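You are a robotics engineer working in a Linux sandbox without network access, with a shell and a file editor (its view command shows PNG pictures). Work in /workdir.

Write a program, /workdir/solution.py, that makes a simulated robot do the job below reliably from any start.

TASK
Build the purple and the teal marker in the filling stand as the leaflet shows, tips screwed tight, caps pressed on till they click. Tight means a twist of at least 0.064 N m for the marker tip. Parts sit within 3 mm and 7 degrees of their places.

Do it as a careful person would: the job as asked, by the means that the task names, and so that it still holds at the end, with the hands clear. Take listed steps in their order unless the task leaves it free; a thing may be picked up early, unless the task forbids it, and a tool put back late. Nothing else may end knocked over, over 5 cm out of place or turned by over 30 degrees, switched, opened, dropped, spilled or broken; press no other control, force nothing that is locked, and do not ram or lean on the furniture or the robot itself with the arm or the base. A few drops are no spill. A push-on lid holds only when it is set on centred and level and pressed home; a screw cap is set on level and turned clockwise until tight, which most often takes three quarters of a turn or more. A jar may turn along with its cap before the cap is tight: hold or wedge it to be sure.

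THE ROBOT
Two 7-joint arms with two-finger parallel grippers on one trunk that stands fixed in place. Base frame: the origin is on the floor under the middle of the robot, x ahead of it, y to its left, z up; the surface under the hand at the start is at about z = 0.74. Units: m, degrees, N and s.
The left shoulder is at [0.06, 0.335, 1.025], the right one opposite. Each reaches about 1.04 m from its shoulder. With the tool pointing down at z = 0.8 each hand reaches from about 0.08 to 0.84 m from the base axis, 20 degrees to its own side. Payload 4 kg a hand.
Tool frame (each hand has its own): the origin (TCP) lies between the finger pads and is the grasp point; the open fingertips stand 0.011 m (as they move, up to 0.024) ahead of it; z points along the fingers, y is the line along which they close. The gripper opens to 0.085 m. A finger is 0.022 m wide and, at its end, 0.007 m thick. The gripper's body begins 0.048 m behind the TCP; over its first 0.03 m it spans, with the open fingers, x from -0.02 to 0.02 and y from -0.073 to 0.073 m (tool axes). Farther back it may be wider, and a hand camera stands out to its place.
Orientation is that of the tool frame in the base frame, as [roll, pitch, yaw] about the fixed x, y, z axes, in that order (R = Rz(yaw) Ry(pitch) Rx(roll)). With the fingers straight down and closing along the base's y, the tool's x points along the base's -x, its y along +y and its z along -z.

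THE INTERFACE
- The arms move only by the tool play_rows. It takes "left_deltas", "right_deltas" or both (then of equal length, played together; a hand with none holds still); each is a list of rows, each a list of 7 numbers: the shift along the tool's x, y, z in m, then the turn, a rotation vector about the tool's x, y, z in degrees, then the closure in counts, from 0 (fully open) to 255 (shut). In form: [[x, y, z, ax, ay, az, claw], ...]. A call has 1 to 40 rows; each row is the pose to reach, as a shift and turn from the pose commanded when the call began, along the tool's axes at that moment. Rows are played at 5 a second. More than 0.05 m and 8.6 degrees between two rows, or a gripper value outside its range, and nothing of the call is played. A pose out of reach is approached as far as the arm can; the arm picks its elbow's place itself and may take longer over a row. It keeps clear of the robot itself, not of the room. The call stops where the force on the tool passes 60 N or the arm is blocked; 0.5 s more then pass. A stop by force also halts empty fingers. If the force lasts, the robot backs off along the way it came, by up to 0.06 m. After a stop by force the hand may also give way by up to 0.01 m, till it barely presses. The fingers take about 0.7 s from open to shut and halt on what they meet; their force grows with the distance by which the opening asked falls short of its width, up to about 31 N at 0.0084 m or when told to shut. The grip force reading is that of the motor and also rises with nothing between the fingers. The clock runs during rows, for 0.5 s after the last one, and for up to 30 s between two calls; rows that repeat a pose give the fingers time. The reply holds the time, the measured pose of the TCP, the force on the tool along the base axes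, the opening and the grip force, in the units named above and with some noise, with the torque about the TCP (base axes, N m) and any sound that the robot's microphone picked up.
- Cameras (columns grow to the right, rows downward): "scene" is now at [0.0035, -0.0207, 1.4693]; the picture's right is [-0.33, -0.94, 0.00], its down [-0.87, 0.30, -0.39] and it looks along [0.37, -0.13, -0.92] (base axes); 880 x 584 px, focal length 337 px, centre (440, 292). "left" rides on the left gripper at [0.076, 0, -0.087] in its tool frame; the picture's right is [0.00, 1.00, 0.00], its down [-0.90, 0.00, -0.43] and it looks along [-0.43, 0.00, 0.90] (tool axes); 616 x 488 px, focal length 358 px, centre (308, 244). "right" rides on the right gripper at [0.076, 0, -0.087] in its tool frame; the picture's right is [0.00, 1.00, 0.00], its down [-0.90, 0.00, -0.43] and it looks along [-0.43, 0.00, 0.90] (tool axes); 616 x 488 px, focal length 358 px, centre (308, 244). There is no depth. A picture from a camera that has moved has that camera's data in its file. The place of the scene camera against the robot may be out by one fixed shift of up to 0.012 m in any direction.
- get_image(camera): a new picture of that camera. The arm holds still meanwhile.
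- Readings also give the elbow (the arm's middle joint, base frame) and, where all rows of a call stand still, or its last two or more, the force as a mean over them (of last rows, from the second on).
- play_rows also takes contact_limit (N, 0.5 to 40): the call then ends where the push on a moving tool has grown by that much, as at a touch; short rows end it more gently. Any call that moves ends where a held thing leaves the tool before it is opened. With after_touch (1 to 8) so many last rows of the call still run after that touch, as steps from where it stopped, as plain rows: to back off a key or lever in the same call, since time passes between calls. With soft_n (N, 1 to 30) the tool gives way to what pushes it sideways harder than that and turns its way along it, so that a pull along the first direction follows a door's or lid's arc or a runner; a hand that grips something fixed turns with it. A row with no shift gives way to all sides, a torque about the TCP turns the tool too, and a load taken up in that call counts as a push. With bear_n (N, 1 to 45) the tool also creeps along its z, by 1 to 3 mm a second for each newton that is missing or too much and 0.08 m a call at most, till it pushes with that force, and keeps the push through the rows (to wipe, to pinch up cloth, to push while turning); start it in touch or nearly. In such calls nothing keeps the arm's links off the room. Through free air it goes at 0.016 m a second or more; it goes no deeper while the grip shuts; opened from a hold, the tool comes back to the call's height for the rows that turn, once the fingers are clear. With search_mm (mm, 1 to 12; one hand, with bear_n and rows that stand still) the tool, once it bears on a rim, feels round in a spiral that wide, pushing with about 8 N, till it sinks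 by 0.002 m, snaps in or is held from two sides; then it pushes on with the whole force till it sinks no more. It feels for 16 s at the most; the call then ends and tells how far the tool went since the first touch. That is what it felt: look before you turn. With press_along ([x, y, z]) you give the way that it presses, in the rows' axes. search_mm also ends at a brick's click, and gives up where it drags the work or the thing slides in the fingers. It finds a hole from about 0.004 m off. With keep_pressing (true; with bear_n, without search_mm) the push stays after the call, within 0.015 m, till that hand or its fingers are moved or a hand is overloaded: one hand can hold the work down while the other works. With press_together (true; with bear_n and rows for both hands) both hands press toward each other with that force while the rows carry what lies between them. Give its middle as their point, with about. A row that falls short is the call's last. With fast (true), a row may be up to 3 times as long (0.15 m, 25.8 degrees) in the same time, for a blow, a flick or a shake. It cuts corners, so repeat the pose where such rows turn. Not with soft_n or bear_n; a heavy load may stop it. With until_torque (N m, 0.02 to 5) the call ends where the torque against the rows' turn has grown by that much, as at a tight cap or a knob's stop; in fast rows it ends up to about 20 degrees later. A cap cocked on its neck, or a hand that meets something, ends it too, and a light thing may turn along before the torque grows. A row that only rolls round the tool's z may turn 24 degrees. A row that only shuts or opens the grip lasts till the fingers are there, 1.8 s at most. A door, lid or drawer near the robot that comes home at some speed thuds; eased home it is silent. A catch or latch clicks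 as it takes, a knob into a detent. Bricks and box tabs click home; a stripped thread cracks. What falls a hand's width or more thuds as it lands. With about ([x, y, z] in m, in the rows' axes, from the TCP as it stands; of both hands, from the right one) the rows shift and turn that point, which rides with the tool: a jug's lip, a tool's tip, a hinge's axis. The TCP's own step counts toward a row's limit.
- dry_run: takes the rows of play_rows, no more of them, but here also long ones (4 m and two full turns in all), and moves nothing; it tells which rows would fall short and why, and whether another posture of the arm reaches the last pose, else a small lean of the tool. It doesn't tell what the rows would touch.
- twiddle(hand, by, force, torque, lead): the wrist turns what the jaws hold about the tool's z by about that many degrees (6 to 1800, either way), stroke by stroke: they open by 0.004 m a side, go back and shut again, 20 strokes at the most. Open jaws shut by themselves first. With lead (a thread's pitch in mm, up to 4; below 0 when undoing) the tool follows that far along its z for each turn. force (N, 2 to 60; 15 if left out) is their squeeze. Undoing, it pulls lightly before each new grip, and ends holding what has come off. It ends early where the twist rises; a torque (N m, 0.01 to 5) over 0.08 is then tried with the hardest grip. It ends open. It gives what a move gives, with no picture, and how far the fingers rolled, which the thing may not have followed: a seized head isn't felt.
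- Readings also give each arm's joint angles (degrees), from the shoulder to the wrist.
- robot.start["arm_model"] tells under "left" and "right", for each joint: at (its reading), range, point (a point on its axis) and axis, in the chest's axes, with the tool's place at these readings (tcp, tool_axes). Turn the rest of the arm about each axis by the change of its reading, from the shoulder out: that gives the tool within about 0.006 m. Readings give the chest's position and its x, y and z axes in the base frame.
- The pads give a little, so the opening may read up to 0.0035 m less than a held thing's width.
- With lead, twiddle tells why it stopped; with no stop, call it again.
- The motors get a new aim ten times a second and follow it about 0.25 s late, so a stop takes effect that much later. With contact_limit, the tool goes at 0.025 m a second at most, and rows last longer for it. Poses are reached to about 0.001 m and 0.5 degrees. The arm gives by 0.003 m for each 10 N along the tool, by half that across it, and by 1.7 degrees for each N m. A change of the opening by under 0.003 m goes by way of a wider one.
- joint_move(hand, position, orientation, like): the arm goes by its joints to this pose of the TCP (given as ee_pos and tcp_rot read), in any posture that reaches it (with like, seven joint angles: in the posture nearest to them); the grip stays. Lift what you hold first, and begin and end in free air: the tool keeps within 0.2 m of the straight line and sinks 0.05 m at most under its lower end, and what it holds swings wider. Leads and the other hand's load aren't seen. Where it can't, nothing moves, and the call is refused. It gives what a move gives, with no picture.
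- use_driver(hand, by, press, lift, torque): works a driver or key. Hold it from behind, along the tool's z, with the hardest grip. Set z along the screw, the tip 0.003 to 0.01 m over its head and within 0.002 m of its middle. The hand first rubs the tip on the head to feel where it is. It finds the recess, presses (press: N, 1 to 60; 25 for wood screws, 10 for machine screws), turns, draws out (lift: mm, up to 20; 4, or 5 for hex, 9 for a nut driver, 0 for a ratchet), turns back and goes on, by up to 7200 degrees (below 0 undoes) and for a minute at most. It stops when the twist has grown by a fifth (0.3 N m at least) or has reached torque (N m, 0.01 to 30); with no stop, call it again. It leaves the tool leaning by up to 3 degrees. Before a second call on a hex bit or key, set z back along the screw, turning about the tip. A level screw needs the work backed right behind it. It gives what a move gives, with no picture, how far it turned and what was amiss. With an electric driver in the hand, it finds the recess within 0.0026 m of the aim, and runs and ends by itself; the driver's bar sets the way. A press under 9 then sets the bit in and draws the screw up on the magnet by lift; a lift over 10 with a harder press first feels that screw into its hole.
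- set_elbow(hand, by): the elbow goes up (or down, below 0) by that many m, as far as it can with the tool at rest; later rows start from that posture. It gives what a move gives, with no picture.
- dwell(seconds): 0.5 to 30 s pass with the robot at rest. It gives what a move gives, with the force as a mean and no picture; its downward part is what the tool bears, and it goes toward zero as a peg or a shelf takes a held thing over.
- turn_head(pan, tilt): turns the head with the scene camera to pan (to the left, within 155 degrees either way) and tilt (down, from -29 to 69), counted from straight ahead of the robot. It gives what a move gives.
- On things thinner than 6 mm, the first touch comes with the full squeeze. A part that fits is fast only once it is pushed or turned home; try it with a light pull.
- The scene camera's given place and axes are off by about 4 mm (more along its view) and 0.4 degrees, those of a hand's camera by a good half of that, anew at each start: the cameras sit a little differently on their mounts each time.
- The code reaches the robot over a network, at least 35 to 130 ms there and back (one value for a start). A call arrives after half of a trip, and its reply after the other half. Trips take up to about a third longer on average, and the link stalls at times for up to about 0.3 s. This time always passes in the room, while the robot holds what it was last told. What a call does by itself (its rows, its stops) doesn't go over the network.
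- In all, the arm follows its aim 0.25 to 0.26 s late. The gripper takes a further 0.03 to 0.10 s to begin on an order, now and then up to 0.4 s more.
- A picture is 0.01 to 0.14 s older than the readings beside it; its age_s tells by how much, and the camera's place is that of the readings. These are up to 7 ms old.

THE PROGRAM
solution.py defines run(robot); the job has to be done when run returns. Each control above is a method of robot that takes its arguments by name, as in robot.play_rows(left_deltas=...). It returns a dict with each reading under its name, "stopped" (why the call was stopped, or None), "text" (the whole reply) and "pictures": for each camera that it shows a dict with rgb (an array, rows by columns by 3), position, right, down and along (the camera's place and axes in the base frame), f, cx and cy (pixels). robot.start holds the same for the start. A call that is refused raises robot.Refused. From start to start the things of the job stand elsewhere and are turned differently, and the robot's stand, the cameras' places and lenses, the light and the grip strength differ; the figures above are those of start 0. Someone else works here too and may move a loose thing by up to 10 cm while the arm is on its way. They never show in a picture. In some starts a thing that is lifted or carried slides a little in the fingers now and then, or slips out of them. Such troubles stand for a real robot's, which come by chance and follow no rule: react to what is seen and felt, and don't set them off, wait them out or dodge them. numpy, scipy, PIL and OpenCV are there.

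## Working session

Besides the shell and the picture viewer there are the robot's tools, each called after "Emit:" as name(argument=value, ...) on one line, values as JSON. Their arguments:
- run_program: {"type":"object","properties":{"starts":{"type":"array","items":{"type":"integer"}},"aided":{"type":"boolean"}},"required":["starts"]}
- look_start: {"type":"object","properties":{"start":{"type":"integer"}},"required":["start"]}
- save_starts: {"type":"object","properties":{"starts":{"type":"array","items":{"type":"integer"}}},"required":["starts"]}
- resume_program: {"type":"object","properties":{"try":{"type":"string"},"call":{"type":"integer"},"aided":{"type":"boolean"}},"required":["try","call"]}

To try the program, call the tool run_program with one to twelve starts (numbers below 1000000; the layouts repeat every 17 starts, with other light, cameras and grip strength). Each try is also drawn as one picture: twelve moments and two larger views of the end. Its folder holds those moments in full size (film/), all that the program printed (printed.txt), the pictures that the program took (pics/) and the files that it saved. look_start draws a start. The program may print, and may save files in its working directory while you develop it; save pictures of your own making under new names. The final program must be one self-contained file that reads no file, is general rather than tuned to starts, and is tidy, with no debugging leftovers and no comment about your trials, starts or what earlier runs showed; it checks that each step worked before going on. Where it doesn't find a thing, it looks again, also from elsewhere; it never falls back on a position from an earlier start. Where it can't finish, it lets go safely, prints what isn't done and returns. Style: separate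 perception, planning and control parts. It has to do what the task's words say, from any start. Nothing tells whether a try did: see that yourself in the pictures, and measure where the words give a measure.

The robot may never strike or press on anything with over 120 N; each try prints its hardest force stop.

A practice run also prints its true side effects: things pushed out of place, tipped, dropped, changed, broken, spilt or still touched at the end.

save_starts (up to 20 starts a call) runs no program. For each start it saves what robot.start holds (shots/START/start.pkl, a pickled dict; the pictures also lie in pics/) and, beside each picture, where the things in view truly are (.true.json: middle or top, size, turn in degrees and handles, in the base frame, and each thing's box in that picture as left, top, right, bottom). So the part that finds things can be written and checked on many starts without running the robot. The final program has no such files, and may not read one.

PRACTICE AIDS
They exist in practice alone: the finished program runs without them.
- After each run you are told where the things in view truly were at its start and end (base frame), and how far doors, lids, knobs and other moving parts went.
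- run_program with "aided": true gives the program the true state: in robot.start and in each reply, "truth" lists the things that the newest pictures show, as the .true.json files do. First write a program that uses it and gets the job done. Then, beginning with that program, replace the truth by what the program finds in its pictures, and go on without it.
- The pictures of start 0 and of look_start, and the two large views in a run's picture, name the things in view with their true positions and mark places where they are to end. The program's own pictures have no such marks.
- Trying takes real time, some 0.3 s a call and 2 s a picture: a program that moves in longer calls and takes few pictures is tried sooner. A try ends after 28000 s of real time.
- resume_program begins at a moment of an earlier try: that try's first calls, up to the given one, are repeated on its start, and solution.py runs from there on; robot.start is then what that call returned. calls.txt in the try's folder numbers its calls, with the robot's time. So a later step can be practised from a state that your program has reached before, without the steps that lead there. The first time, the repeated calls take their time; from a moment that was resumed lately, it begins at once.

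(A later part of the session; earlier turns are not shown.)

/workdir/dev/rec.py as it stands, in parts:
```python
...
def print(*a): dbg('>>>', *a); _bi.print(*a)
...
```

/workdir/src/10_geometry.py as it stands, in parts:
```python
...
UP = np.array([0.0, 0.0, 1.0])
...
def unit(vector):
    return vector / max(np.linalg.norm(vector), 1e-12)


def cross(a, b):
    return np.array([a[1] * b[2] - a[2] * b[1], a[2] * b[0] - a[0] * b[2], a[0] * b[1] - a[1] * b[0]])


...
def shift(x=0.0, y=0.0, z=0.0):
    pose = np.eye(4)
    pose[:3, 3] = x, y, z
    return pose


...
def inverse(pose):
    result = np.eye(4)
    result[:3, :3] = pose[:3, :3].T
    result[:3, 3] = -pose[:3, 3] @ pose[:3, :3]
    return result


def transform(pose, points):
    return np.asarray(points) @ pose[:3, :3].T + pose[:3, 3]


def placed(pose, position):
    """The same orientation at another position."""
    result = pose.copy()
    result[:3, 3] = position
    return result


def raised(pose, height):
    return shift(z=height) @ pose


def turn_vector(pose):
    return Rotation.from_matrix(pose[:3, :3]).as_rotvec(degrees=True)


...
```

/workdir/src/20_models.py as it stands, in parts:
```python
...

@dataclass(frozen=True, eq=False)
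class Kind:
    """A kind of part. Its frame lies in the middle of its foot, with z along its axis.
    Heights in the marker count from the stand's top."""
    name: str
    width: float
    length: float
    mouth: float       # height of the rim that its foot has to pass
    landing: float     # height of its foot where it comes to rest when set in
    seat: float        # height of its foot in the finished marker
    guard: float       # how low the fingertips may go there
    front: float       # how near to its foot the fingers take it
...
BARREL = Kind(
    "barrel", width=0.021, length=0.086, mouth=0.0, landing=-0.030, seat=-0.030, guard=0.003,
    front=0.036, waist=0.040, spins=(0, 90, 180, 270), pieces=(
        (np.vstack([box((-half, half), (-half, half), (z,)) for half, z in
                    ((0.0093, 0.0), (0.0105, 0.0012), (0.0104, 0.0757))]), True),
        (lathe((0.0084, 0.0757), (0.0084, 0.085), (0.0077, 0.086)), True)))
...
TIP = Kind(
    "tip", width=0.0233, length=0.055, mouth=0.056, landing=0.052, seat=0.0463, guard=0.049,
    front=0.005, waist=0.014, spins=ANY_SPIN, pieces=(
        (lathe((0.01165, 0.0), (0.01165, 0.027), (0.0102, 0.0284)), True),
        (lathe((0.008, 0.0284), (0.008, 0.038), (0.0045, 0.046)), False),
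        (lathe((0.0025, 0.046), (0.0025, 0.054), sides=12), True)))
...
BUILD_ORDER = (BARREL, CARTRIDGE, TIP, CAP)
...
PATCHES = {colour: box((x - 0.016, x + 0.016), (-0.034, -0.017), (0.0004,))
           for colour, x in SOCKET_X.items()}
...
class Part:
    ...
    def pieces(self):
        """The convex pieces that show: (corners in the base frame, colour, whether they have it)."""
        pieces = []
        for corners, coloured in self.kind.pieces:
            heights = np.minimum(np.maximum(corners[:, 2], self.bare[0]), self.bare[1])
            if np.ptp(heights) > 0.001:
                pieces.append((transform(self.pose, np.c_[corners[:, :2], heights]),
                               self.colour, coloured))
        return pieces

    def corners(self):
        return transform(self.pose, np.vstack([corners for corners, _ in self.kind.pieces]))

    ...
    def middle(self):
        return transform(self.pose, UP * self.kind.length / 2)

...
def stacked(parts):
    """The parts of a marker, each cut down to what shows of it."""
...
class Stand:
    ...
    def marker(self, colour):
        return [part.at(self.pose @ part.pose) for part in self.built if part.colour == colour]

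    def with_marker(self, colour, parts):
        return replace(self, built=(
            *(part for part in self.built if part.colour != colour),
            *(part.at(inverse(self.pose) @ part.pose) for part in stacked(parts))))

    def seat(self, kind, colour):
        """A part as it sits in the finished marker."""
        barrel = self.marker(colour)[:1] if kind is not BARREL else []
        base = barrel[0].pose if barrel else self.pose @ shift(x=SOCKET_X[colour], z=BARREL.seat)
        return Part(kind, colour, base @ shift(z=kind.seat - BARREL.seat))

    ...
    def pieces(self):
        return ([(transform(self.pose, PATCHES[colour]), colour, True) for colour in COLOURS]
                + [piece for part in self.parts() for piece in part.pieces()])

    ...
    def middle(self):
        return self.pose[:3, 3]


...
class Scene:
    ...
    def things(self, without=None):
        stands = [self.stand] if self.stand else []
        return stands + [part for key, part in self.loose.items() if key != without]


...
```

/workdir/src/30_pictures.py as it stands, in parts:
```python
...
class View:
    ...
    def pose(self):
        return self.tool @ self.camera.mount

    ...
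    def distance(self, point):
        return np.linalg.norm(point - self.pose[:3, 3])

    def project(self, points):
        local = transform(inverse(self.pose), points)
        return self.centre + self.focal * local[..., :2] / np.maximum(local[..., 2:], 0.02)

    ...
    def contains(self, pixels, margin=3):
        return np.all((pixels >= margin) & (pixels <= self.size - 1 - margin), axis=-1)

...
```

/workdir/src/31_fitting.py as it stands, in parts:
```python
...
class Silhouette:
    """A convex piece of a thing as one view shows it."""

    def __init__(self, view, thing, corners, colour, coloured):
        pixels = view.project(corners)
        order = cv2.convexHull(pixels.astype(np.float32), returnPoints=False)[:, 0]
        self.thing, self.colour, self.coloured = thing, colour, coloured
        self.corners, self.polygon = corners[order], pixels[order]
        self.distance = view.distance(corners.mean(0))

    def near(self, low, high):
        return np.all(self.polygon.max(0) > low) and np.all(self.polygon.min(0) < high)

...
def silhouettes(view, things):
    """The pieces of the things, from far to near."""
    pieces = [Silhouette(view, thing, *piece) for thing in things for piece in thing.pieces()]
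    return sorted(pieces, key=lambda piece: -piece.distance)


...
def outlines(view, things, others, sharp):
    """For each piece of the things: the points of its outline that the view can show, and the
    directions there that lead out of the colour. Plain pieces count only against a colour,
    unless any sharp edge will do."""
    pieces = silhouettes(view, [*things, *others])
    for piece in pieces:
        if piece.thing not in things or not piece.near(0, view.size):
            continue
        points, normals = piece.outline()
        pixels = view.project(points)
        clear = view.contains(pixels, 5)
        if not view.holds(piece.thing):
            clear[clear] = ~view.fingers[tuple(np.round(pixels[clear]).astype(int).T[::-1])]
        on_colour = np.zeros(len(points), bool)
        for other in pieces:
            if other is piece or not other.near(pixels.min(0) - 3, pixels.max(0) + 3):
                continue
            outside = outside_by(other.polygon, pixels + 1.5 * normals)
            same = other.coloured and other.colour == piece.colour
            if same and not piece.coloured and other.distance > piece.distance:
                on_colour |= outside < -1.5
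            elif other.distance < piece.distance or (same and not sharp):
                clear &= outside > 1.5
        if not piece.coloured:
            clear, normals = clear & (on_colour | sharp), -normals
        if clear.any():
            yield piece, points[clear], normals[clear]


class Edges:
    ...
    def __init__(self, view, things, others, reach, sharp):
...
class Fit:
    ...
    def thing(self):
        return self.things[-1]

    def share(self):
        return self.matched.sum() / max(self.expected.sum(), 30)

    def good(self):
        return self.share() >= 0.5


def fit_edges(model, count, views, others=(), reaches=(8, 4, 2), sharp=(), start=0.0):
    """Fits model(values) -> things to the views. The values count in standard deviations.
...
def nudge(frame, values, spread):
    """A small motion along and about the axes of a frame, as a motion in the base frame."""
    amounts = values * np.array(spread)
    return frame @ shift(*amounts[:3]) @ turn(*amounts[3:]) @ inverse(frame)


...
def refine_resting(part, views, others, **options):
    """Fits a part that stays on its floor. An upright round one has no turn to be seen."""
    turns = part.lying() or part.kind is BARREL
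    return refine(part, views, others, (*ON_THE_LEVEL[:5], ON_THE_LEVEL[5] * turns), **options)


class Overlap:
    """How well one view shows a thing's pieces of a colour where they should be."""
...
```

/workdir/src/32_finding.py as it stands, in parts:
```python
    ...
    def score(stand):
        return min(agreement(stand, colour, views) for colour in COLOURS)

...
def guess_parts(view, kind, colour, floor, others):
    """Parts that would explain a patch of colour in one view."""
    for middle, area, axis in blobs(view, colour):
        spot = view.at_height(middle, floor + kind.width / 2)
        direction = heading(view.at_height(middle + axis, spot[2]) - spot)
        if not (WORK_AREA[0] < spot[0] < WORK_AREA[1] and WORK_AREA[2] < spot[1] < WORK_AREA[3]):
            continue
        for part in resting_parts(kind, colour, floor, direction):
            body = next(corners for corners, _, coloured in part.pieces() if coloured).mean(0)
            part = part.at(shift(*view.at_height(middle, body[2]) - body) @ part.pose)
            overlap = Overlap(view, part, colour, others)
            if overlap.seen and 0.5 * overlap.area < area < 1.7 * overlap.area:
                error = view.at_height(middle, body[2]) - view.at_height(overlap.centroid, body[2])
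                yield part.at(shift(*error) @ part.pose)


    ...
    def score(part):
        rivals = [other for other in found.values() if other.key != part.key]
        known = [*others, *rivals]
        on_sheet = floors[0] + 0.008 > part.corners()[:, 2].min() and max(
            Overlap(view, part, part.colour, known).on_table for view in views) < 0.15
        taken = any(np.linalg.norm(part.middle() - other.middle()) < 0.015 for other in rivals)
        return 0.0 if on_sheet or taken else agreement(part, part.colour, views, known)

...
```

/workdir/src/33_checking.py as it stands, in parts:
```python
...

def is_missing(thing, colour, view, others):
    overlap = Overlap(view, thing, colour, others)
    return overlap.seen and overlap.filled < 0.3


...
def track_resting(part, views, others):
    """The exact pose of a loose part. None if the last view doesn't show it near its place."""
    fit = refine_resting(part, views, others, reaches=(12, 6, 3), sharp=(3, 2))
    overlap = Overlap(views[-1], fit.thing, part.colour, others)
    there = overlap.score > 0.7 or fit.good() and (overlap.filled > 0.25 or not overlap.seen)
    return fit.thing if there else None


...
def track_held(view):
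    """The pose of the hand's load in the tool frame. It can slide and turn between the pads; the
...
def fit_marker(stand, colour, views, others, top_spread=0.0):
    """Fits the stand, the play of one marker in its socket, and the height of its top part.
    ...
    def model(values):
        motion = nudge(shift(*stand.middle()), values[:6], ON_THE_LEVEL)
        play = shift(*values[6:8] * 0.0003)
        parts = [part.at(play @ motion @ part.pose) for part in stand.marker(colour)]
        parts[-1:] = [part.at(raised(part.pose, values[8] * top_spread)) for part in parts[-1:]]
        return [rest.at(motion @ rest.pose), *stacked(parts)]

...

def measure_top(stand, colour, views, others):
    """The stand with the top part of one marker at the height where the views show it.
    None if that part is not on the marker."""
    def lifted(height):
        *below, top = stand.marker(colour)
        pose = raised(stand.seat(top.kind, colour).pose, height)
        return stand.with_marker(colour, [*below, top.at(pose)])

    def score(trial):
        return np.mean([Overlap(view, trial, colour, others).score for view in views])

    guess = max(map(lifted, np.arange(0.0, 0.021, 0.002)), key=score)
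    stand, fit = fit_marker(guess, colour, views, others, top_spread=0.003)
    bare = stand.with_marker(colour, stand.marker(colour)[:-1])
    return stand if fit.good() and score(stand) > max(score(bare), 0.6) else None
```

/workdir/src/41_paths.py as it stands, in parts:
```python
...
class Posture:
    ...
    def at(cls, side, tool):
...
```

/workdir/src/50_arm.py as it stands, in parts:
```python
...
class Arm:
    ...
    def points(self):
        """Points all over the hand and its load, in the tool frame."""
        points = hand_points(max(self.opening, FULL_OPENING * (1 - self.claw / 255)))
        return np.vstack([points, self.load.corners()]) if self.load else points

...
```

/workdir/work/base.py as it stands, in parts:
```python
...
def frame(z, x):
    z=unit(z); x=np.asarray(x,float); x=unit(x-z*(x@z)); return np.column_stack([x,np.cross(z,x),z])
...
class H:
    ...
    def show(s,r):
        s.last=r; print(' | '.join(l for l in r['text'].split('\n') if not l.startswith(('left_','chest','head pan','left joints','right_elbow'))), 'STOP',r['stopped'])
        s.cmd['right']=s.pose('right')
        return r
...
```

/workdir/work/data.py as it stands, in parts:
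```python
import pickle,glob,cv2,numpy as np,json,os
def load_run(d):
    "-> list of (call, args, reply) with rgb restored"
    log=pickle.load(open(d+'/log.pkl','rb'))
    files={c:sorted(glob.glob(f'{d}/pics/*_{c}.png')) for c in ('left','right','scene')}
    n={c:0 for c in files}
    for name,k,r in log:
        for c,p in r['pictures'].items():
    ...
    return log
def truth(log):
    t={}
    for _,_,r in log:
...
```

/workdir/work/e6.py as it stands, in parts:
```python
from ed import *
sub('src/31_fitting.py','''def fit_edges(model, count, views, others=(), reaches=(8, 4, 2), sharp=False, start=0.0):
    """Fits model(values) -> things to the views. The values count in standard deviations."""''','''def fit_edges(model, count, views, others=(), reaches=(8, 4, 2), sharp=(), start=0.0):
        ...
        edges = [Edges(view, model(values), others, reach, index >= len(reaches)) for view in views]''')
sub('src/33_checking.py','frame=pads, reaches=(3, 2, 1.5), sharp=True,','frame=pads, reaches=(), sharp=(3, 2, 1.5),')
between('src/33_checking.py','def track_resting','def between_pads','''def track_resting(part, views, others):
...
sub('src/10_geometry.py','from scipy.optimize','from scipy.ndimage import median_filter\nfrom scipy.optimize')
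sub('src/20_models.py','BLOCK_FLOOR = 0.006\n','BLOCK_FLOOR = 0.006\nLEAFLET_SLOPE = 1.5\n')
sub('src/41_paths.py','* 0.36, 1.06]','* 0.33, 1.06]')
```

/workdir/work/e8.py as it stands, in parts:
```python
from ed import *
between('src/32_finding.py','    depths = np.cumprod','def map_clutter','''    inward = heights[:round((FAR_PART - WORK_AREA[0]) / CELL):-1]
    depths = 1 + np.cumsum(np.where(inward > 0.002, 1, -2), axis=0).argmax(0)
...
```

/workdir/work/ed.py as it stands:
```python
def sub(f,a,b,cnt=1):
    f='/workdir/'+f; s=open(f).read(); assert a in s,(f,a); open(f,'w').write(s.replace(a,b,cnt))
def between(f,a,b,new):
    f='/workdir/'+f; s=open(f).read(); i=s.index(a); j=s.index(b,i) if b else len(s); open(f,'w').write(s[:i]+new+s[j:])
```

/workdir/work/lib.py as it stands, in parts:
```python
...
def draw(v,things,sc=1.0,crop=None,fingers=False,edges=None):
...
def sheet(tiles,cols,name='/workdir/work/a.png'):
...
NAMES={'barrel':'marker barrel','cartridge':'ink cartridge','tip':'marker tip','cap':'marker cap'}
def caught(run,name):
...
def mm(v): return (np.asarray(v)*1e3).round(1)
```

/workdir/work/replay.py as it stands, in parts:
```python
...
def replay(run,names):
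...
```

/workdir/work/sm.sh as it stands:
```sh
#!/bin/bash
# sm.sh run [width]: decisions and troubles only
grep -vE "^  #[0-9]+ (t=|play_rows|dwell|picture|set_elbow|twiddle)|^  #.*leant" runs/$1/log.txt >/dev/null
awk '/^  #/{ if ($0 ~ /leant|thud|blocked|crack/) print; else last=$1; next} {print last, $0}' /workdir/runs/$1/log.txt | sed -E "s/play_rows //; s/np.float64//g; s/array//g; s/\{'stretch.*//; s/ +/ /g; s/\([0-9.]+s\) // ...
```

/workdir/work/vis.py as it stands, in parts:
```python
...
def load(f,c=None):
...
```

View /workdir/work/a.png

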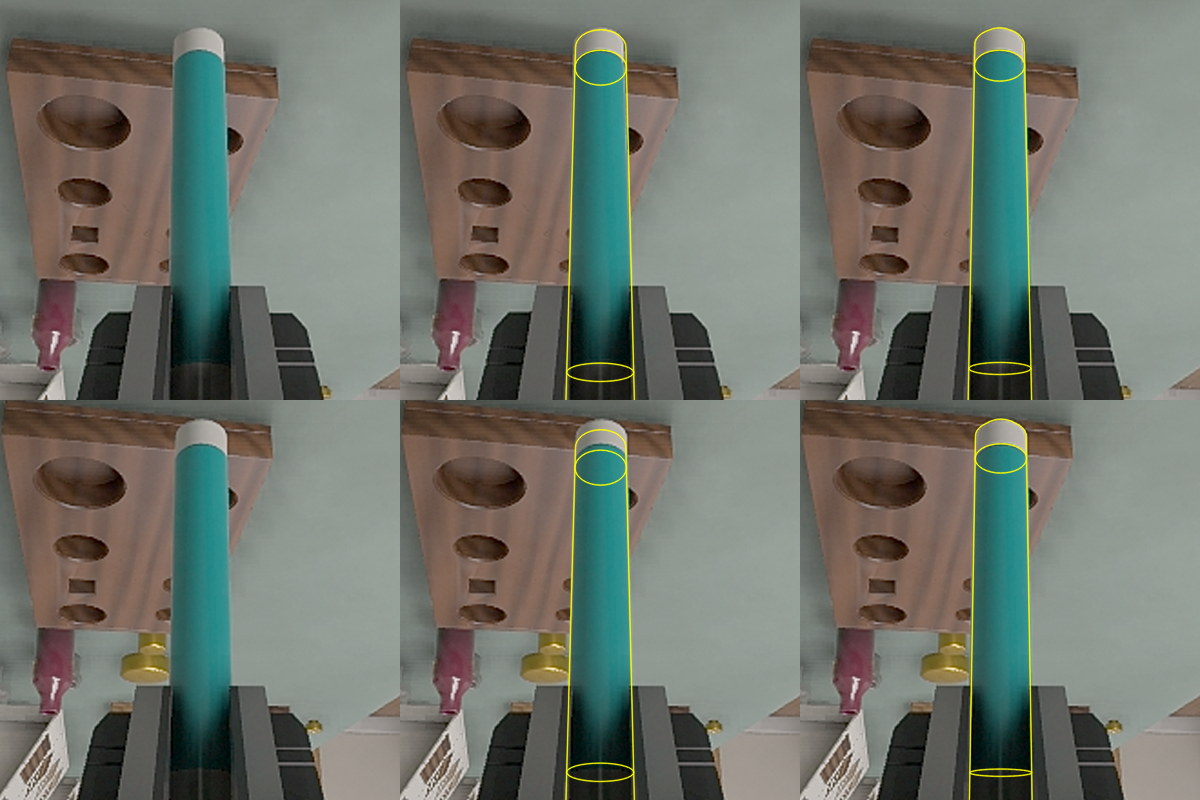

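```bash
cd /workdir/work; sed -i '/^grep -vE/d' sm.sh; ls ../runs/016*/caught.pkl; cat > t25.py <<'E'
from lib import *
tiles=[];t2=[]
for run in ('016_start3','016_start7'):
    for i,(p,views,others),r in [c for c in caught(run,'track_resting') if c[2] is None][:1]:
        fit=refine_resting(p,views,others,reaches=(12,6,3),sharp=(3,2)); v=views[-1]; o=Overlap(v,fit.thing,p.colour,others)
        print(run,i,mm(fit.thing.middle()-p.middle()),fit.matched,fit.expected,o.score,o.filled,o.seen)
        c=v.project(p.middle()); tiles+=[draw(v,[],400,(c,90))]; t2+=[draw(v,[fit.thing,*others],400,(c,90),True)]
for i,(st,colour,views,others),r in [c for c in caught('016_start5','measure_top') if c[2] is None][:1]:
    s2,fit=fit_marker(st,colour,views,others,0.003); print(fit.matched,fit.expected,[Overlap(v,s2,colour,others).score for v in views],[Overlap(v,s2.with_marker(colour,[]),colour,others).score for v in views])
    v=views[0]; c=v.project(st.marker(colour)[-1].middle()); tiles+=[draw(v,[],400,(c,110))]; t2+=[draw(v,[s2,*others],400,(c,110),True)]
sheet(tiles+t2,3)
E
python t25.py
```

```text
../runs/016_start2/caught.pkl
../runs/016_start3/caught.pkl
../runs/016_start4/caught.pkl
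../runs/016_start5/caught.pkl
016_start3 156 [-6.3 -5.6  0. ] [10] [48] 0.6347402597402597 0.6388888888888888 TrueTraceback (most recent call last):
  File "/workdir/work/t25.py", line 4, in <module>
    for i,(p,views,others),r in [c for c in caught(run,'track_resting') if c[2] is None][:1]:
                                            ~~~~~~^^^^^^^^^^^^^^^^^^^^^
  File "/workdir/work/lib.py", line 45, in caught
    return [(i,un(a),un(r)) for n,i,a,r in pickle.load(open(f'/workdir/runs/{run}/caught.pkl','rb')) if n==name]
                                                       ~~~~^^^^^^^^^^^^^^^^^^^^^^^^^^^^^^^^^^^^^^^^
FileNotFoundError: [Errno 2] No such file or directory: '/workdir/runs/016_start7/caught.pkl'
```

View /workdir/work/a.png

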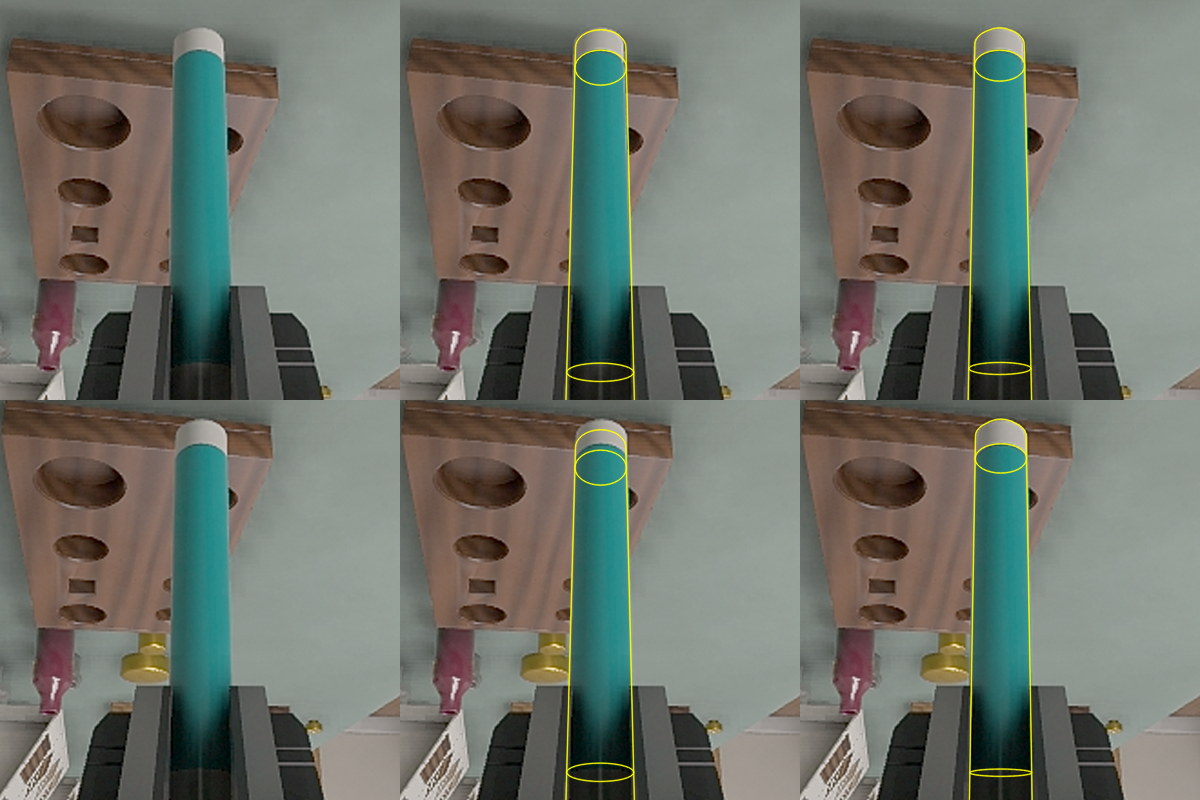

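```bash
cd /workdir/work; while pgrep -f replay.py >/dev/null; do sleep 5; done; cat /tmp/replay.log; python t25.py
```

```text
016_start3 156 [-6.3 -5.6  0. ] [10] [48] 0.6347402597402597 0.6388888888888888 TrueTraceback (most recent call last):
  File "/workdir/work/t25.py", line 4, in <module>
    for i,(p,views,others),r in [c for c in caught(run,'track_resting') if c[2] is None][:1]:
                                            ~~~~~~^^^^^^^^^^^^^^^^^^^^^
  File "/workdir/work/lib.py", line 45, in caught
    return [(i,un(a),un(r)) for n,i,a,r in pickle.load(open(f'/workdir/runs/{run}/caught.pkl','rb')) if n==name]
                                                       ~~~~^^^^^^^^^^^^^^^^^^^^^^^^^^^^^^^^^^^^^^^^
FileNotFoundError: [Errno 2] No such file or directory: '/workdir/runs/016_start7/caught.pkl'
```

View /workdir/work/a.png

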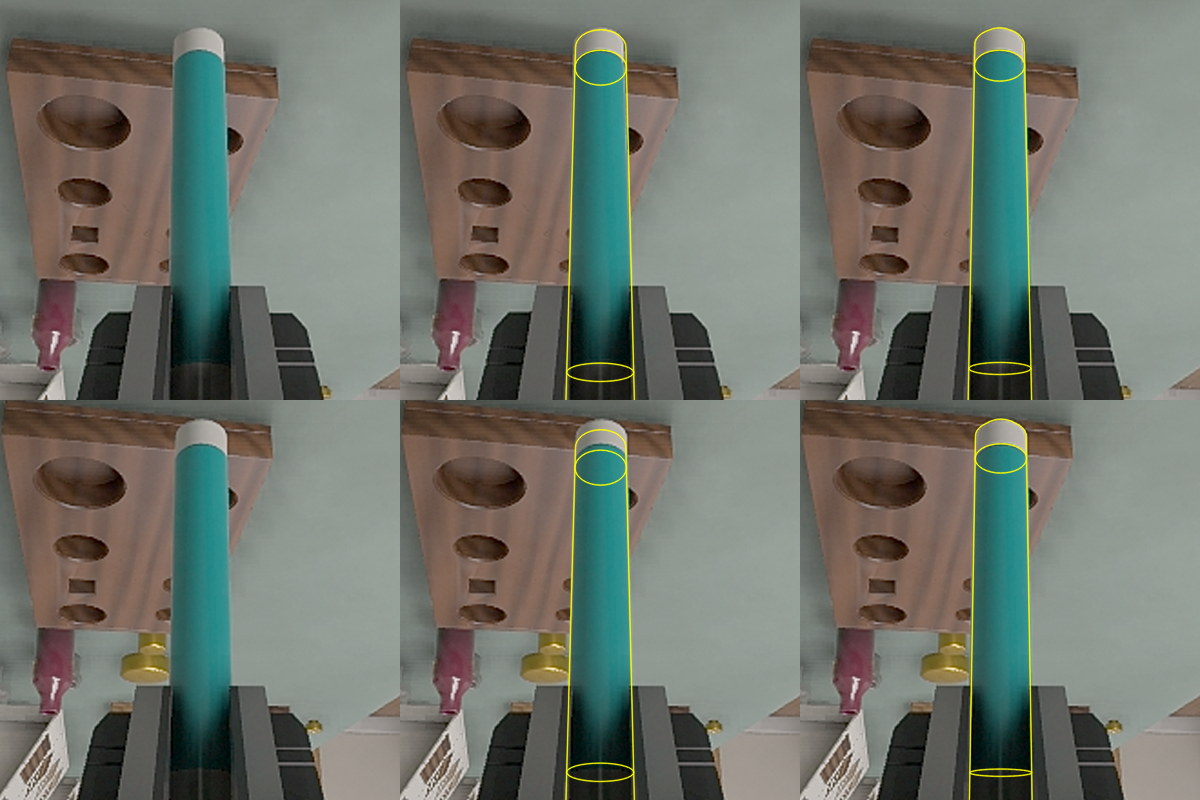

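```bash
cd /workdir/work; ps aux | grep -c "replay.py"; ls ../runs/016*/caught.pkl; (OMP_NUM_THREADS=1 python replay.py 016_start6 & OMP_NUM_THREADS=1 python replay.py 016_start7; wait); python t25.py && echo ok
```

```text
1
../runs/016_start2/caught.pkl
../runs/016_start3/caught.pkl
../runs/016_start4/caught.pkl
../runs/016_start5/caught.pkl
purple cap: it is not where it was
Both markers are built.
teal barrel: there is no room for the hand
teal barrel: there is no room for the hand
Both markers are built.
016_start3 156 [-6.3 -5.6  0. ] [10] [48] 0.6347402597402597 0.6388888888888888 True
016_start7 237 [ 0.3 -0.   0. ] [52  5] [ 73 148] 0.0 0.0 True
[127 179] [271 254] [np.float64(0.9109156948958134), np.float64(0.8710788064269319)] [np.float64(0.9151785714285714), np.float64(0.9131205673758865)]
ok
```

View /workdir/work/a.png

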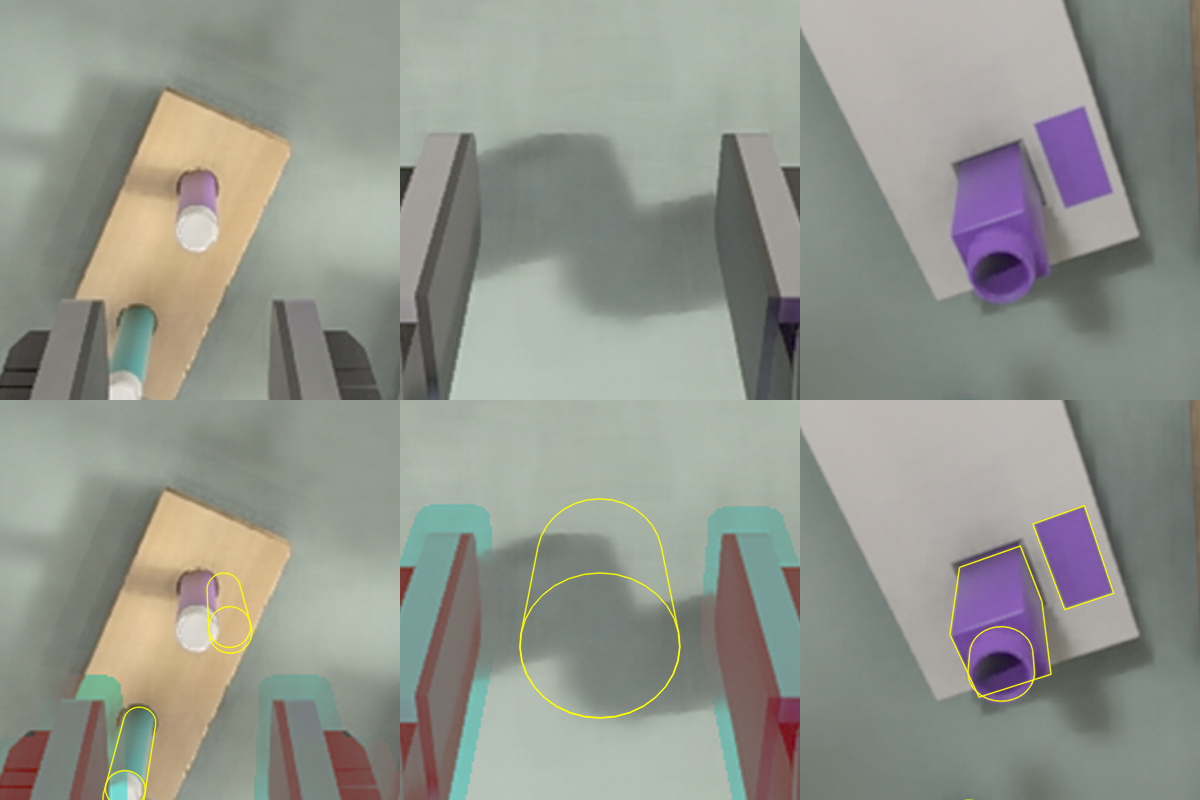

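```bash
cd /workdir; f(){ grep -E "^  #($2) " runs/$1/log.txt | sed -E "s/play_rows //; s/'press_along': \[[^]]*\]//; s/ J \[.*E \[[^]]*\]//" | cut -c1-${3:-210}; }; f 016_start4 "7[2-7]"; work/sm.sh 016_start4 180 | grep -E "^#(7[0-9]|9[0-9]|2[01][0-9]|2[23][0-9]|24[0-9]) " | grep -vE "find_|fit_marker"; f 016_start4 "21[6-9]|22[0-3]" 330; work/sm.sh 016_start6 180 | grep -E "^#(2[0-9]|[89][0-9]) .*(take|lay)"; grep -ohE "E \[[^]]*\]" runs/016_start{2,3,4,6,7}/log.txt | tr -d 'E[],' | awk '{a=$2<0?-$2:$2; if(a>0.40) n++; if(a>m)m=a; if($1<0.08) k++} END{print "elbow flare>0.40:",n,"max",m,"x<0.08:",k}'
```

```text
  #72 t=147.4 r 12  [0.5264, -0.1099, 0.8782] [179.8, 20.1, 160.5] F [-0.6, -0.1, -0.3] w 0.0369  
  #73 picture right
  #74 t=148.9 r 4  [0.5291, -0.1119, 0.7966] [-180.0, 19.9, 160.9] F [0.6, 0.3, 0.7] w 0.0369  
  #75 t=150.7 r 7 {'contact_limit': 4.0} [0.5296, -0.1112, 0.7816] [-180.0, 19.9, 160.9] F [0.4, -0.1, -0.1] w 0.0369 stopped in row 6 (right hand): the force on the tool changed by as much as was asked; the co
  #76 t=151.9 r 2  [0.5296, -0.1111, 0.7815] [-180.0, 19.9, 160.4] F [0.5, 0.0, 0.0] w 0.0489  
  #77 t=154.1 r 8  [0.5269, -0.112, 0.8522] [-179.8, 20.3, 160.6] F [0.0, 0.5, -0.3] w 0.0489  
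#70 * measure_top over seat 0.4 TRUE-EST [0.3 0. 0.1] tilt 0/0
#70 == take cost 13.1 right teal barrel tool [527.7 -110.6 768.1] yaw -19 tilt 20 lean -110 spin None lying True 
#73 * track_resting [557.8 -121. 750. ] moved [0.7 -0.1 0. ] 0.1 TRUE-EST [-0.8 0. 1. ] tilt 90/90
#75 >>> teal barrel: the fingers met something on the way down
#77 == survey teal barrel
#93 * track_resting [495.3 -80.6 750. ] moved [0.6 -0.5 0. ] 0.0 TRUE-EST [-0.3 0.6 1. ] tilt 90/90
#96 * track_resting [495.1 -80.9 750. ] moved [-0.2 -0.3 0. ] 0.1 TRUE-EST [-0.1 0.9 1. ] tilt 90/90
#200 * measure_top over seat 1.6 TRUE-EST [-0.3 -0.3 -0.9] tilt 0/0
#200 == take cost 0.0 right teal tip tool [546.5 -180.7 768.7] yaw 120 tilt 0 lean 0 spin None 
#203 * track_resting [546.2 -180.2 767. ] moved [-0.4 0.5 0. ] 0.0 TRUE-EST [-0.2 -0.8 -0. ] tilt 0/0
#207 * track_resting [546.2 -179.8 767. ] moved [0.1 0.4 0. ] 0.0 TRUE-EST [-0.2 -1.2 -0. ] tilt 0/0
#210 == seat cost 0.0 right teal tip tool [501.9 18.5 858.9] yaw -102 tilt 0 lean -0 spin 0 
#213 * track_held foot [-0.7 -0.1 30.7] moved [-0.7 -0.1 1.2] [-0.1 1. 0. ] [0.64 0.66 0.79] TRUE-EST [2. 0.3 -2.5] tilt 1/1
#215 * track_held foot [-0.7 -0.1 30.7] moved [-0. 0. 0.] [-0.1 0. 0. ] [0.72 0.72 0.83] TRUE-EST [2.3 0.2 -1.6] tilt 1/0
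#219 -- insert goal [502.2 20. 860.1] off [0.7 -0.8 7. ]
#222 -- inserted off [-0.8 1.1 2.3]
#222 >>> teal tip: it does not go in
#223 == survey teal tip
#236 == seat cost 0.0 right teal tip tool [502.4 20.4 860.1] yaw -102 tilt 1 lean -1 spin 0 
#238 * track_held foot [-0.9 -0. 30.7] moved [-0.2 0. -0. ] [0. -0.1 -0. ] [0.71 0.72 0.78] TRUE-EST [2.3 -0.3 -2.2] tilt 1/0
#241 * track_held foot [-0.9 -0. 30.7] moved [-0. -0. -0.] [-0. -0. -0.] [0.69 0.69 0.78] TRUE-EST [2.4 0.4 -1.6] tilt 1/0
#245 -- insert goal [502.3 20.1 860.1] off [-0.8 0. 7.5]
#247 -- inserted off [-3.9 1. -1.2]
#249 == screw teal tip
#249 == come_over cost 2.0 right teal tip tool [501.9 18.7 858.6] yaw -147 tilt 0 lean 0 spin None 
  #216 t=490.3 r 2  [0.501, 0.0196, 0.8677] [-179.9, 1.4, 77.9] F [-0.4, 0.1, 0.1] w 0.023  
  #217 t=491.3 r 2  [0.5023, 0.0205, 0.8667] [-179.8, 0.8, 77.4] F [0.3, 0.6, 0.5] w 0.023  
  #218 t=492.3 r 2  [0.5023, 0.0204, 0.8667] [-179.8, 0.9, 77.4] F [0.0, 0.3, 0.0] w 0.023  
  #219 t=493.3 r 2  [0.5029, 0.0192, 0.8671] [-179.8, 0.9, 77.9] F [0.1, 0.5, 1.1] w 0.023  
  #220 t=494.7 r 4 {'contact_limit': 10.0} [0.502, 0.021, 0.8625] [-179.9, 1.3, 77.9] F [0.1, -0.6, 3.3] w 0.023  
  #221 t=511.4 r 8 {'bear_n': 6, , 'search_mm': 4} [0.5013, 0.0214, 0.8625] [-179.9, 1.1, 78.7] F [0.7, -0.8, 5.7] w 0.023  ['the right tool went since the first touch: [-0.0007, 0.0002, 0.0]']
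  #222 t=512.5 r 2 {'contact_limit': 10.0} [0.5014, 0.0211, 0.8624] [179.8, 1.0, 77.7] F [1.3, 0.6, 8.7] w 0.023  
  #223 t=514.8 r 9  [0.4998, 0.0216, 0.9273] [-179.9, 1.1, 77.7] F [0.2, -0.3, 0.5] w 0.023  
#24 == take cost 12.2 right purple barrel tool [605.4 -82.2 765.7] yaw 175 tilt 0 lean 90 spin None lying True 
#95 == take cost 10.5 right teal barrel tool [548.8 -27.9 765.7] yaw 180 tilt 0 lean 90 spin None lying True 
elbow flare>0.40: 5 max 0.45 x<0.08: 37
```

```bash
cd /workdir; for s in 015_start0 015_start1 016_start{2,3,4,5,6,7}; do work/sm.sh $s | grep "calibrate" | sed "s/^/$s /"; done;  cat > work/t21.py <<'E'
from lib import *
tiles=[];t2=[]
i,(st,colour,views,others),r=[c for c in caught('016_start4','fit_marker') if c[0]==215][0]
s2,fit=fit_marker(st,colour,views,others); print(fit.matched,fit.expected,[(p.kind.name,mm(p.pose[:3,3])) for p in s2.marker(colour)],mm(s2.middle()))
v=views[1]; c=v.project(st.marker(colour)[0].middle()+[0,0,0.03])
h=v.load.at(v.tool@v.load.pose)
sheet([draw(v,[],640,(c+(0,20),100)),draw(v,[s2,h],640,(c+(0,20),100))],2)
E
cd work; python t21.py
```

```text
015_start0 #25 * calibrate True [427.8 77.3 777.5] [77.3 -1.3 -86.1] 0.31
015_start0 #83 * calibrate True [424.5 73.3 777.5] [72.5 1.1 -81.6] 0.2
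015_start1 #23 * calibrate True [455.5 106.2 777.4] [76.4 0.6 -90.1] 0.29
016_start2 #25 * calibrate True [504. 40.1 777.8] [76.6 -0.4 -82.3] 0.09
016_start3 #24 * calibrate True [516.4 60.3 777.8] [77.7 -0.4 -86.9] 0.25
016_start3 #129 * calibrate True [516.5 60.6 777.8] [76.6 1.2 -90.4] 0.3
016_start4 #25 * calibrate True [510. 56.7 777.5] [78.6 -2.2 -91.3] 0.28
016_start5 #23 * calibrate True [529.8 50.6 777.5] [76.5 -0.4 -89.1] 0.35
016_start5 #37 * calibrate True [530. 50.7 777.5] [76.8 -0.4 -88.6] 0.25
016_start6 #24 * calibrate True [511. 49.6 777.4] [75.7 0.4 -90.7] 0.19
016_start7 #23 * calibrate True [566.9 68.5 777.6] [77.7 -0.2 -83.7] 0.3
[230 285] [439 456] [('barrel', array([501.8,  18.8, 747.4])), ('cartridge', array([501.8,  18.8, 760.5]))] [510.   56.1 777.5]
```

View /workdir/work/a.png

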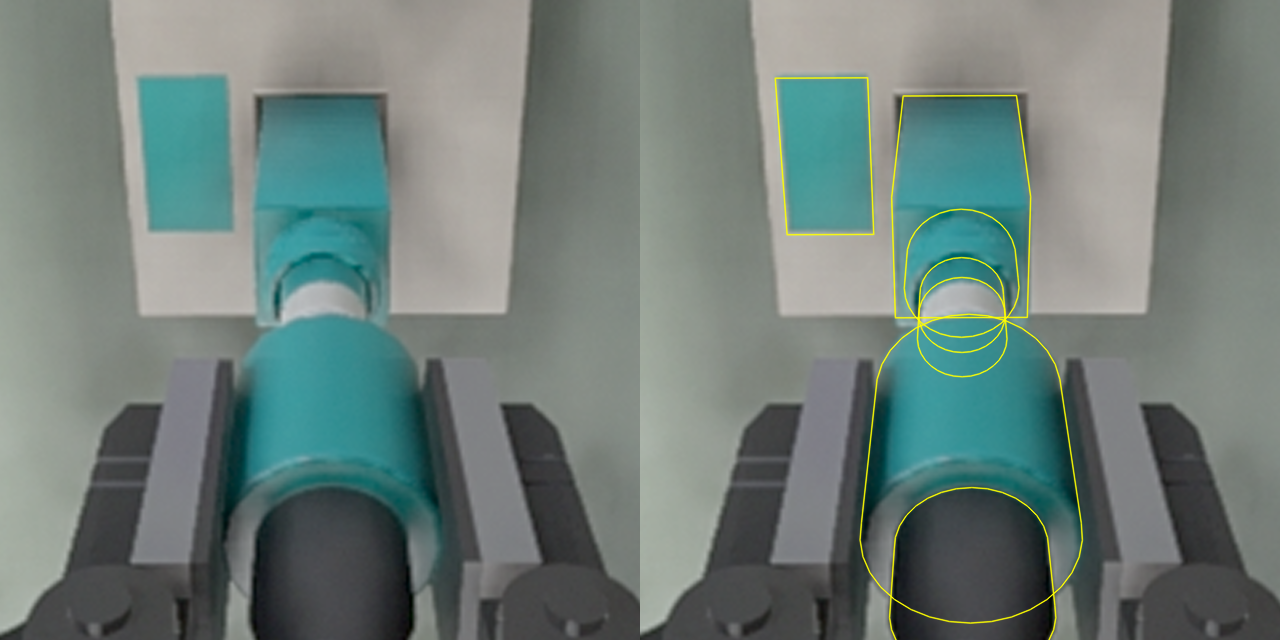

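```bash
cd /workdir/work; cat > t26.py <<'E'
from lib import *
import sys
RUNS=sys.argv[1:] or sorted(os.path.basename(os.path.dirname(f)) for f in glob.glob('/workdir/runs/01[5-9]*/caught.pkl'))
E=[];bad=[]
for run in RUNS:
    log=pickle.load(open(f'/workdir/runs/{run}/log.pkl','rb'))
    for i,a,r in caught(run,'fit_marker'):
        st,colour,views,others=a[:4]
        if not views[-1].load or not st.marker(colour): continue
        s2,fit=fit_marker(st,colour,views,others); b=s2.seat(TIP,colour).pose[:3,3]
        T=[t for t in log[i][2].get('truth',[]) if t['name']=='marker barrel']
        if not T: continue
        t=min(T,key=lambda t:np.linalg.norm(np.array(t['centre'][:2])-b[:2]))
        e=np.r_[np.array(t['centre'][:2])-b[:2],0]; x=unit(views[-1].tool[:3,0]*[1,1,0])
        E.append([e@x*1e3,e@cross(UP,x)*1e3,fit.share()])
        if np.linalg.norm(e)>1.2e-3 or not fit.good(): print(run,i,views[-1].load,np.round(E[-1],2),fit.expected,t['tilt'])
E=np.array(E); print(len(E),'mean',E.mean(0),'sd',E.std(0))
E
python t26.py | tail -12
python - <<'E'
from ed import *
sub('src/20_models.py','''@dataclass(frozen=True, eq=False)
class Part:''','''@dataclass(frozen=True, eq=False)
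class Piece:
    """A convex piece of a thing, in the base frame."""
    corners: np.ndarray
    colour: str
    coloured: bool              # whether it has that colour or is black or white
    buried: float = -np.inf     # the height at which it disappears in a hole


@dataclass(frozen=True, eq=False)
class Part:''')
between('src/20_models.py','''        """The convex pieces that show''','    def corners(self)','''        """The pieces that show."""
        pieces = []
        buried = self.pose[2, 3] + self.bare[0] if self.bare[0] else -np.inf
        for corners, coloured in self.kind.pieces:
            heights = np.minimum(np.maximum(corners[:, 2], self.bare[0]), self.bare[1])
            if np.ptp(heights) > 0.001:
                pieces.append(Piece(transform(self.pose, np.c_[corners[:, :2], heights]),
                                    self.colour, coloured, buried))
        return pieces

''')
sub('src/20_models.py','[(transform(self.pose, PATCHES[colour]), colour, True) for','[Piece(transform(self.pose, PATCHES[colour]), colour, True) for')
between('src/31_fitting.py','    def __init__(self, view, thing, corners','    def near(','''    def __init__(self, view, thing, piece):
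        pixels = view.project(piece.corners)
        order = cv2.convexHull(pixels.astype(np.float32), returnPoints=False)[:, 0]
        self.thing, self.colour, self.coloured = thing, piece.colour, piece.coloured
        self.corners, self.polygon, self.buried = piece.corners[order], pixels[order], piece.buried
        self.distance = view.distance(piece.corners.mean(0))

''')
sub('src/31_fitting.py','Silhouette(view, thing, *piece)','Silhouette(view, thing, piece)')
sub('src/31_fitting.py','clear = view.contains(pixels, 5)','clear = view.contains(pixels, 5) & (points[:, 2] > piece.buried + 0.001)')
sub('src/32_finding.py','next(corners for corners, _, coloured in part.pieces() if coloured).mean(0)','next(piece.corners for piece in part.pieces() if piece.coloured).mean(0)')
sub('src/33_checking.py','''    fit = refine_resting(part, views, others, reaches=(12, 6, 3), sharp=(3, 2))
''','''    fit = max((refine_resting(part, views, others, **rounds) for rounds in FAR_OR_NEAR), key=Fit.share)
''')
sub('src/33_checking.py','''def is_missing(''','''# A thing is sought by its colour first or, since a glancing view shows little of that, by edges alone.
FAR_OR_NEAR = (dict(reaches=(12, 6, 3), sharp=(3, 2)), dict(reaches=(), sharp=(4, 3, 2)))
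SOCKET_PLAY = 0.0005


def is_missing(''')
between('src/33_checking.py','''        play = shift(*values[6:8]''','def measure_top','''        play = shift(*SOCKET_PLAY * np.tanh(values[6:8]))
        parts = [part.at(play @ motion @ placed(part.pose, [*socket[:2], part.pose[2, 3]]))
                 for part in stand.marker(colour)]
        parts[-1:] = [part.at(raised(part.pose, values[8] * top_spread)) for part in parts[-1:]]
        return [rest.at(motion @ rest.pose), *stacked(parts)]

    rest, socket = stand.with_marker(colour, []), stand.seat(BARREL, colour).pose[:3, 3]
    fit = max((fit_edges(model, 9, views, others, **rounds) for rounds in FAR_OR_NEAR), key=Fit.share)
    return fit.things[0].with_marker(colour, fit.things[1:]), fit


''')
between('src/33_checking.py','''    bare = stand.with_marker''',None,'''    below = stand.marker(colour)[:-1]
    without = score(stand.with_marker(colour, below)) if below else 0.0
    return stand if fit.good() and score(stand) > max(without, 0.6) else None
''')
E
python t26.py
```

```text
015_start1 297 teal cap [1.91 2.38 0.47] [73] 0
016_start3 289 teal cap [-0.22  0.4   0.17] [5] 0
016_start3 305 teal cap [0.3  0.8  0.03] [1] 0
016_start3 321 teal cap [0.01 0.92 0.  ] [0] 0
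016_start3 337 teal cap [0.09 1.08 0.  ] [0] 0
016_start4 133 purple cartridge [-1.23 -0.25  0.75] [127 140] 0
016_start4 152 teal cartridge [-1.26  0.15  0.63] [298] 0
016_start4 155 teal cartridge [-1.85  0.29  0.66] [298 319] 0
016_start6 222 teal tip [1.7  2.56 0.56] [62] 0
016_start6 227 teal tip [1.82 2.33 0.57] [63 61] 0
87 mean [-0.094  0.015  0.663] sd [0.608 0.581 0.16 ]
015_start0 194 teal tip [ 0.8  -0.92  0.77] [314] 0
016_start3 289 teal cap [-0.39  0.35  0.17] [5] 0
016_start3 305 teal cap [0.12 0.74 0.03] [1] 0
016_start3 321 teal cap [-0.17  0.85  0.  ] [0] 0
016_start3 337 teal cap [-0.09  1.01  0.  ] [0] 0
016_start4 213 teal tip [ 1.15 -0.53  0.65] [408] 0
87 mean [ 0.195 -0.061  0.727] sd [0.417 0.368 0.168]
```

```bash
cd /workdir/work; cat > t27.py <<'E'
import os; os.environ['OMP_NUM_THREADS']='1'; os.environ['OPENBLAS_NUM_THREADS']='1'
import lib
from lib import *
import sys, multiprocessing as mp
cv2.setNumThreads(1)
def samples():
    S=[]
    for run in sorted(os.path.basename(os.path.dirname(f)) for f in glob.glob('/workdir/runs/01[5-9]*/caught.pkl')):
        log=pickle.load(open(f'/workdir/runs/{run}/log.pkl','rb')); base=None; lastkey=None; lastcall=-9; n=0
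        for i,(v,),r in caught(run,'track_held'):
            side='left' if 'left' in log[i][2]['pictures'] else 'right'
            regrasp=any(log[j][2].get(side+'_opening',0)>v.load.kind.width+0.004 for j in range(max(lastcall,0),i))
            if v.load.key!=lastkey or regrasp: base=v.load; n=0
            lastkey,lastcall=v.load.key,i; n+=1
            p=base.at(v.tool@base.pose); T=[t for t in log[i][2].get('truth',[]) if t['name']==NAMES[p.kind.name]]
            if not T or n>1: continue
            t=min(T,key=lambda t:np.linalg.norm(np.array(t['centre'])-p.middle()))
            d=(np.array(t['centre'])-p.middle()-[0,0,0.0005])@v.tool[:3,:3]; tl=np.degrees(np.arccos(p.pose[2,2]))
            if np.linalg.norm(d)<1.5e-3 and abs(t['tilt']-tl)<1.5: S.append((run,i,v,base))
    return S
S=samples()
def one(k):
    run,i,v,base=S[k]; rng=np.random.default_rng(k); out=[]
    for size in (0,1,2):
        a=rng.uniform(0,2*np.pi); m=np.r_[0.003*np.cos(a),0,0.003*np.sin(a),0,rng.uniform(-3.5,3.5),0]*size
        v.load=base.at(nudge(shift(z=0.012),m,1.0)@base.pose)
        h=lib.track_held(v)
        if h is None: out.append([np.nan]*3); continue
        e=inverse(base.pose)@h.pose; out.append([1e3*np.hypot(*e[:2,3]),1e3*abs(e[2,3]),np.linalg.norm(turn_vector(e))])
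    return out
def test(label):
    with mp.Pool(2) as P: R=np.array(P.map(one,range(len(S))))
    print('==',label,len(S))
    for kind in BUILD_ORDER:
        ix=[k for k in range(len(S)) if S[k][3].kind is kind]
        print('%-9s n=%d'%(kind.name,len(ix)),' | '.join('lat %.1f/%.1f ax %.1f tilt %.1f/%.1f miss %d'%(np.nanmean(R[ix,s,0]),np.nanmax(R[ix,s,0]),np.nanmean(R[ix,s,1]),np.nanmean(R[ix,s,2]),np.nanmax(R[ix,s,2]),np.isnan(R[ix,s,0]).sum()) for s in range(3)))
    return R
def lean(k): h=S[k][3].pose; return round(np.degrees(np.arctan2(h[0,2],-h[2,2])))
if __name__=='__main__':
    R=test('current')
    for k in range(len(S)):
        if not np.all(R[k,:2,0]<[1.2,2.8]) : print(S[k][0],S[k][1],S[k][3],lean(k),R[k].round(1).tolist())
E
time python t27.py
```

```text
== current 65
barrel    n=28 lat 0.8/4.7 ax 0.3 tilt 0.6/3.2 miss 0 | lat 0.8/4.5 ax 0.6 tilt 0.8/3.4 miss 0 | lat 0.9/4.5 ax 0.6 tilt 1.0/3.5 miss 0
cartridge n=13 lat 1.7/17.0 ax 0.7 tilt 1.4/10.6 miss 0 | lat 2.2/17.0 ax 2.1 tilt 2.0/10.5 miss 0 | lat 2.3/17.1 ax 2.8 tilt 2.4/10.5 miss 0
tip       n=13 lat 0.4/0.9 ax 0.4 tilt 0.3/1.0 miss 0 | lat 0.5/0.9 ax 0.8 tilt 0.4/1.1 miss 0 | lat 0.5/1.1 ax 0.9 tilt 0.6/1.0 miss 0
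cap       n=11 lat 0.2/0.3 ax 0.2 tilt 0.6/1.0 miss 0 | lat 0.8/5.0 ax 0.7 tilt 2.0/7.8 miss 0 | lat 0.3/1.9 ax 0.4 tilt 1.5/3.9 miss 0
015_start0 37 teal barrel 70 [[4.7, 0.1, 3.2], [4.5, 0.4, 3.4], [4.5, 0.6, 3.5]]
015_start0 94 purple barrel 55 [[2.1, 0.4, 1.9], [0.4, 0.3, 0.1], [0.5, 0.3, 0.1]]
015_start1 103 teal cartridge 24 [[17.0, 3.6, 10.6], [17.0, 3.7, 10.5], [17.1, 4.4, 10.5]]
015_start1 295 teal cap 24 [[0.2, 0.1, 0.1], [5.0, 2.1, 7.8], [0.1, 0.2, 0.1]]
016_start2 138 teal cartridge -35 [[1.9, 2.9, 4.9], [1.9, 2.9, 5.0], [2.1, 3.3, 5.9]]
016_start5 67 teal barrel 55 [[3.1, 0.7, 2.3], [3.2, 1.0, 2.2], [3.2, 0.9, 2.3]]
016_start5 123 teal barrel -90 [[2.2, 0.2, 1.6], [2.5, 0.2, 1.9], [3.0, 0.2, 2.3]]
016_start5 188 purple barrel 55 [[2.4, 0.0, 2.4], [2.4, 0.1, 2.4], [2.4, 0.0, 2.4]]
real	1m31.201s
user	2m40.606s
sys	0m1.044s
```

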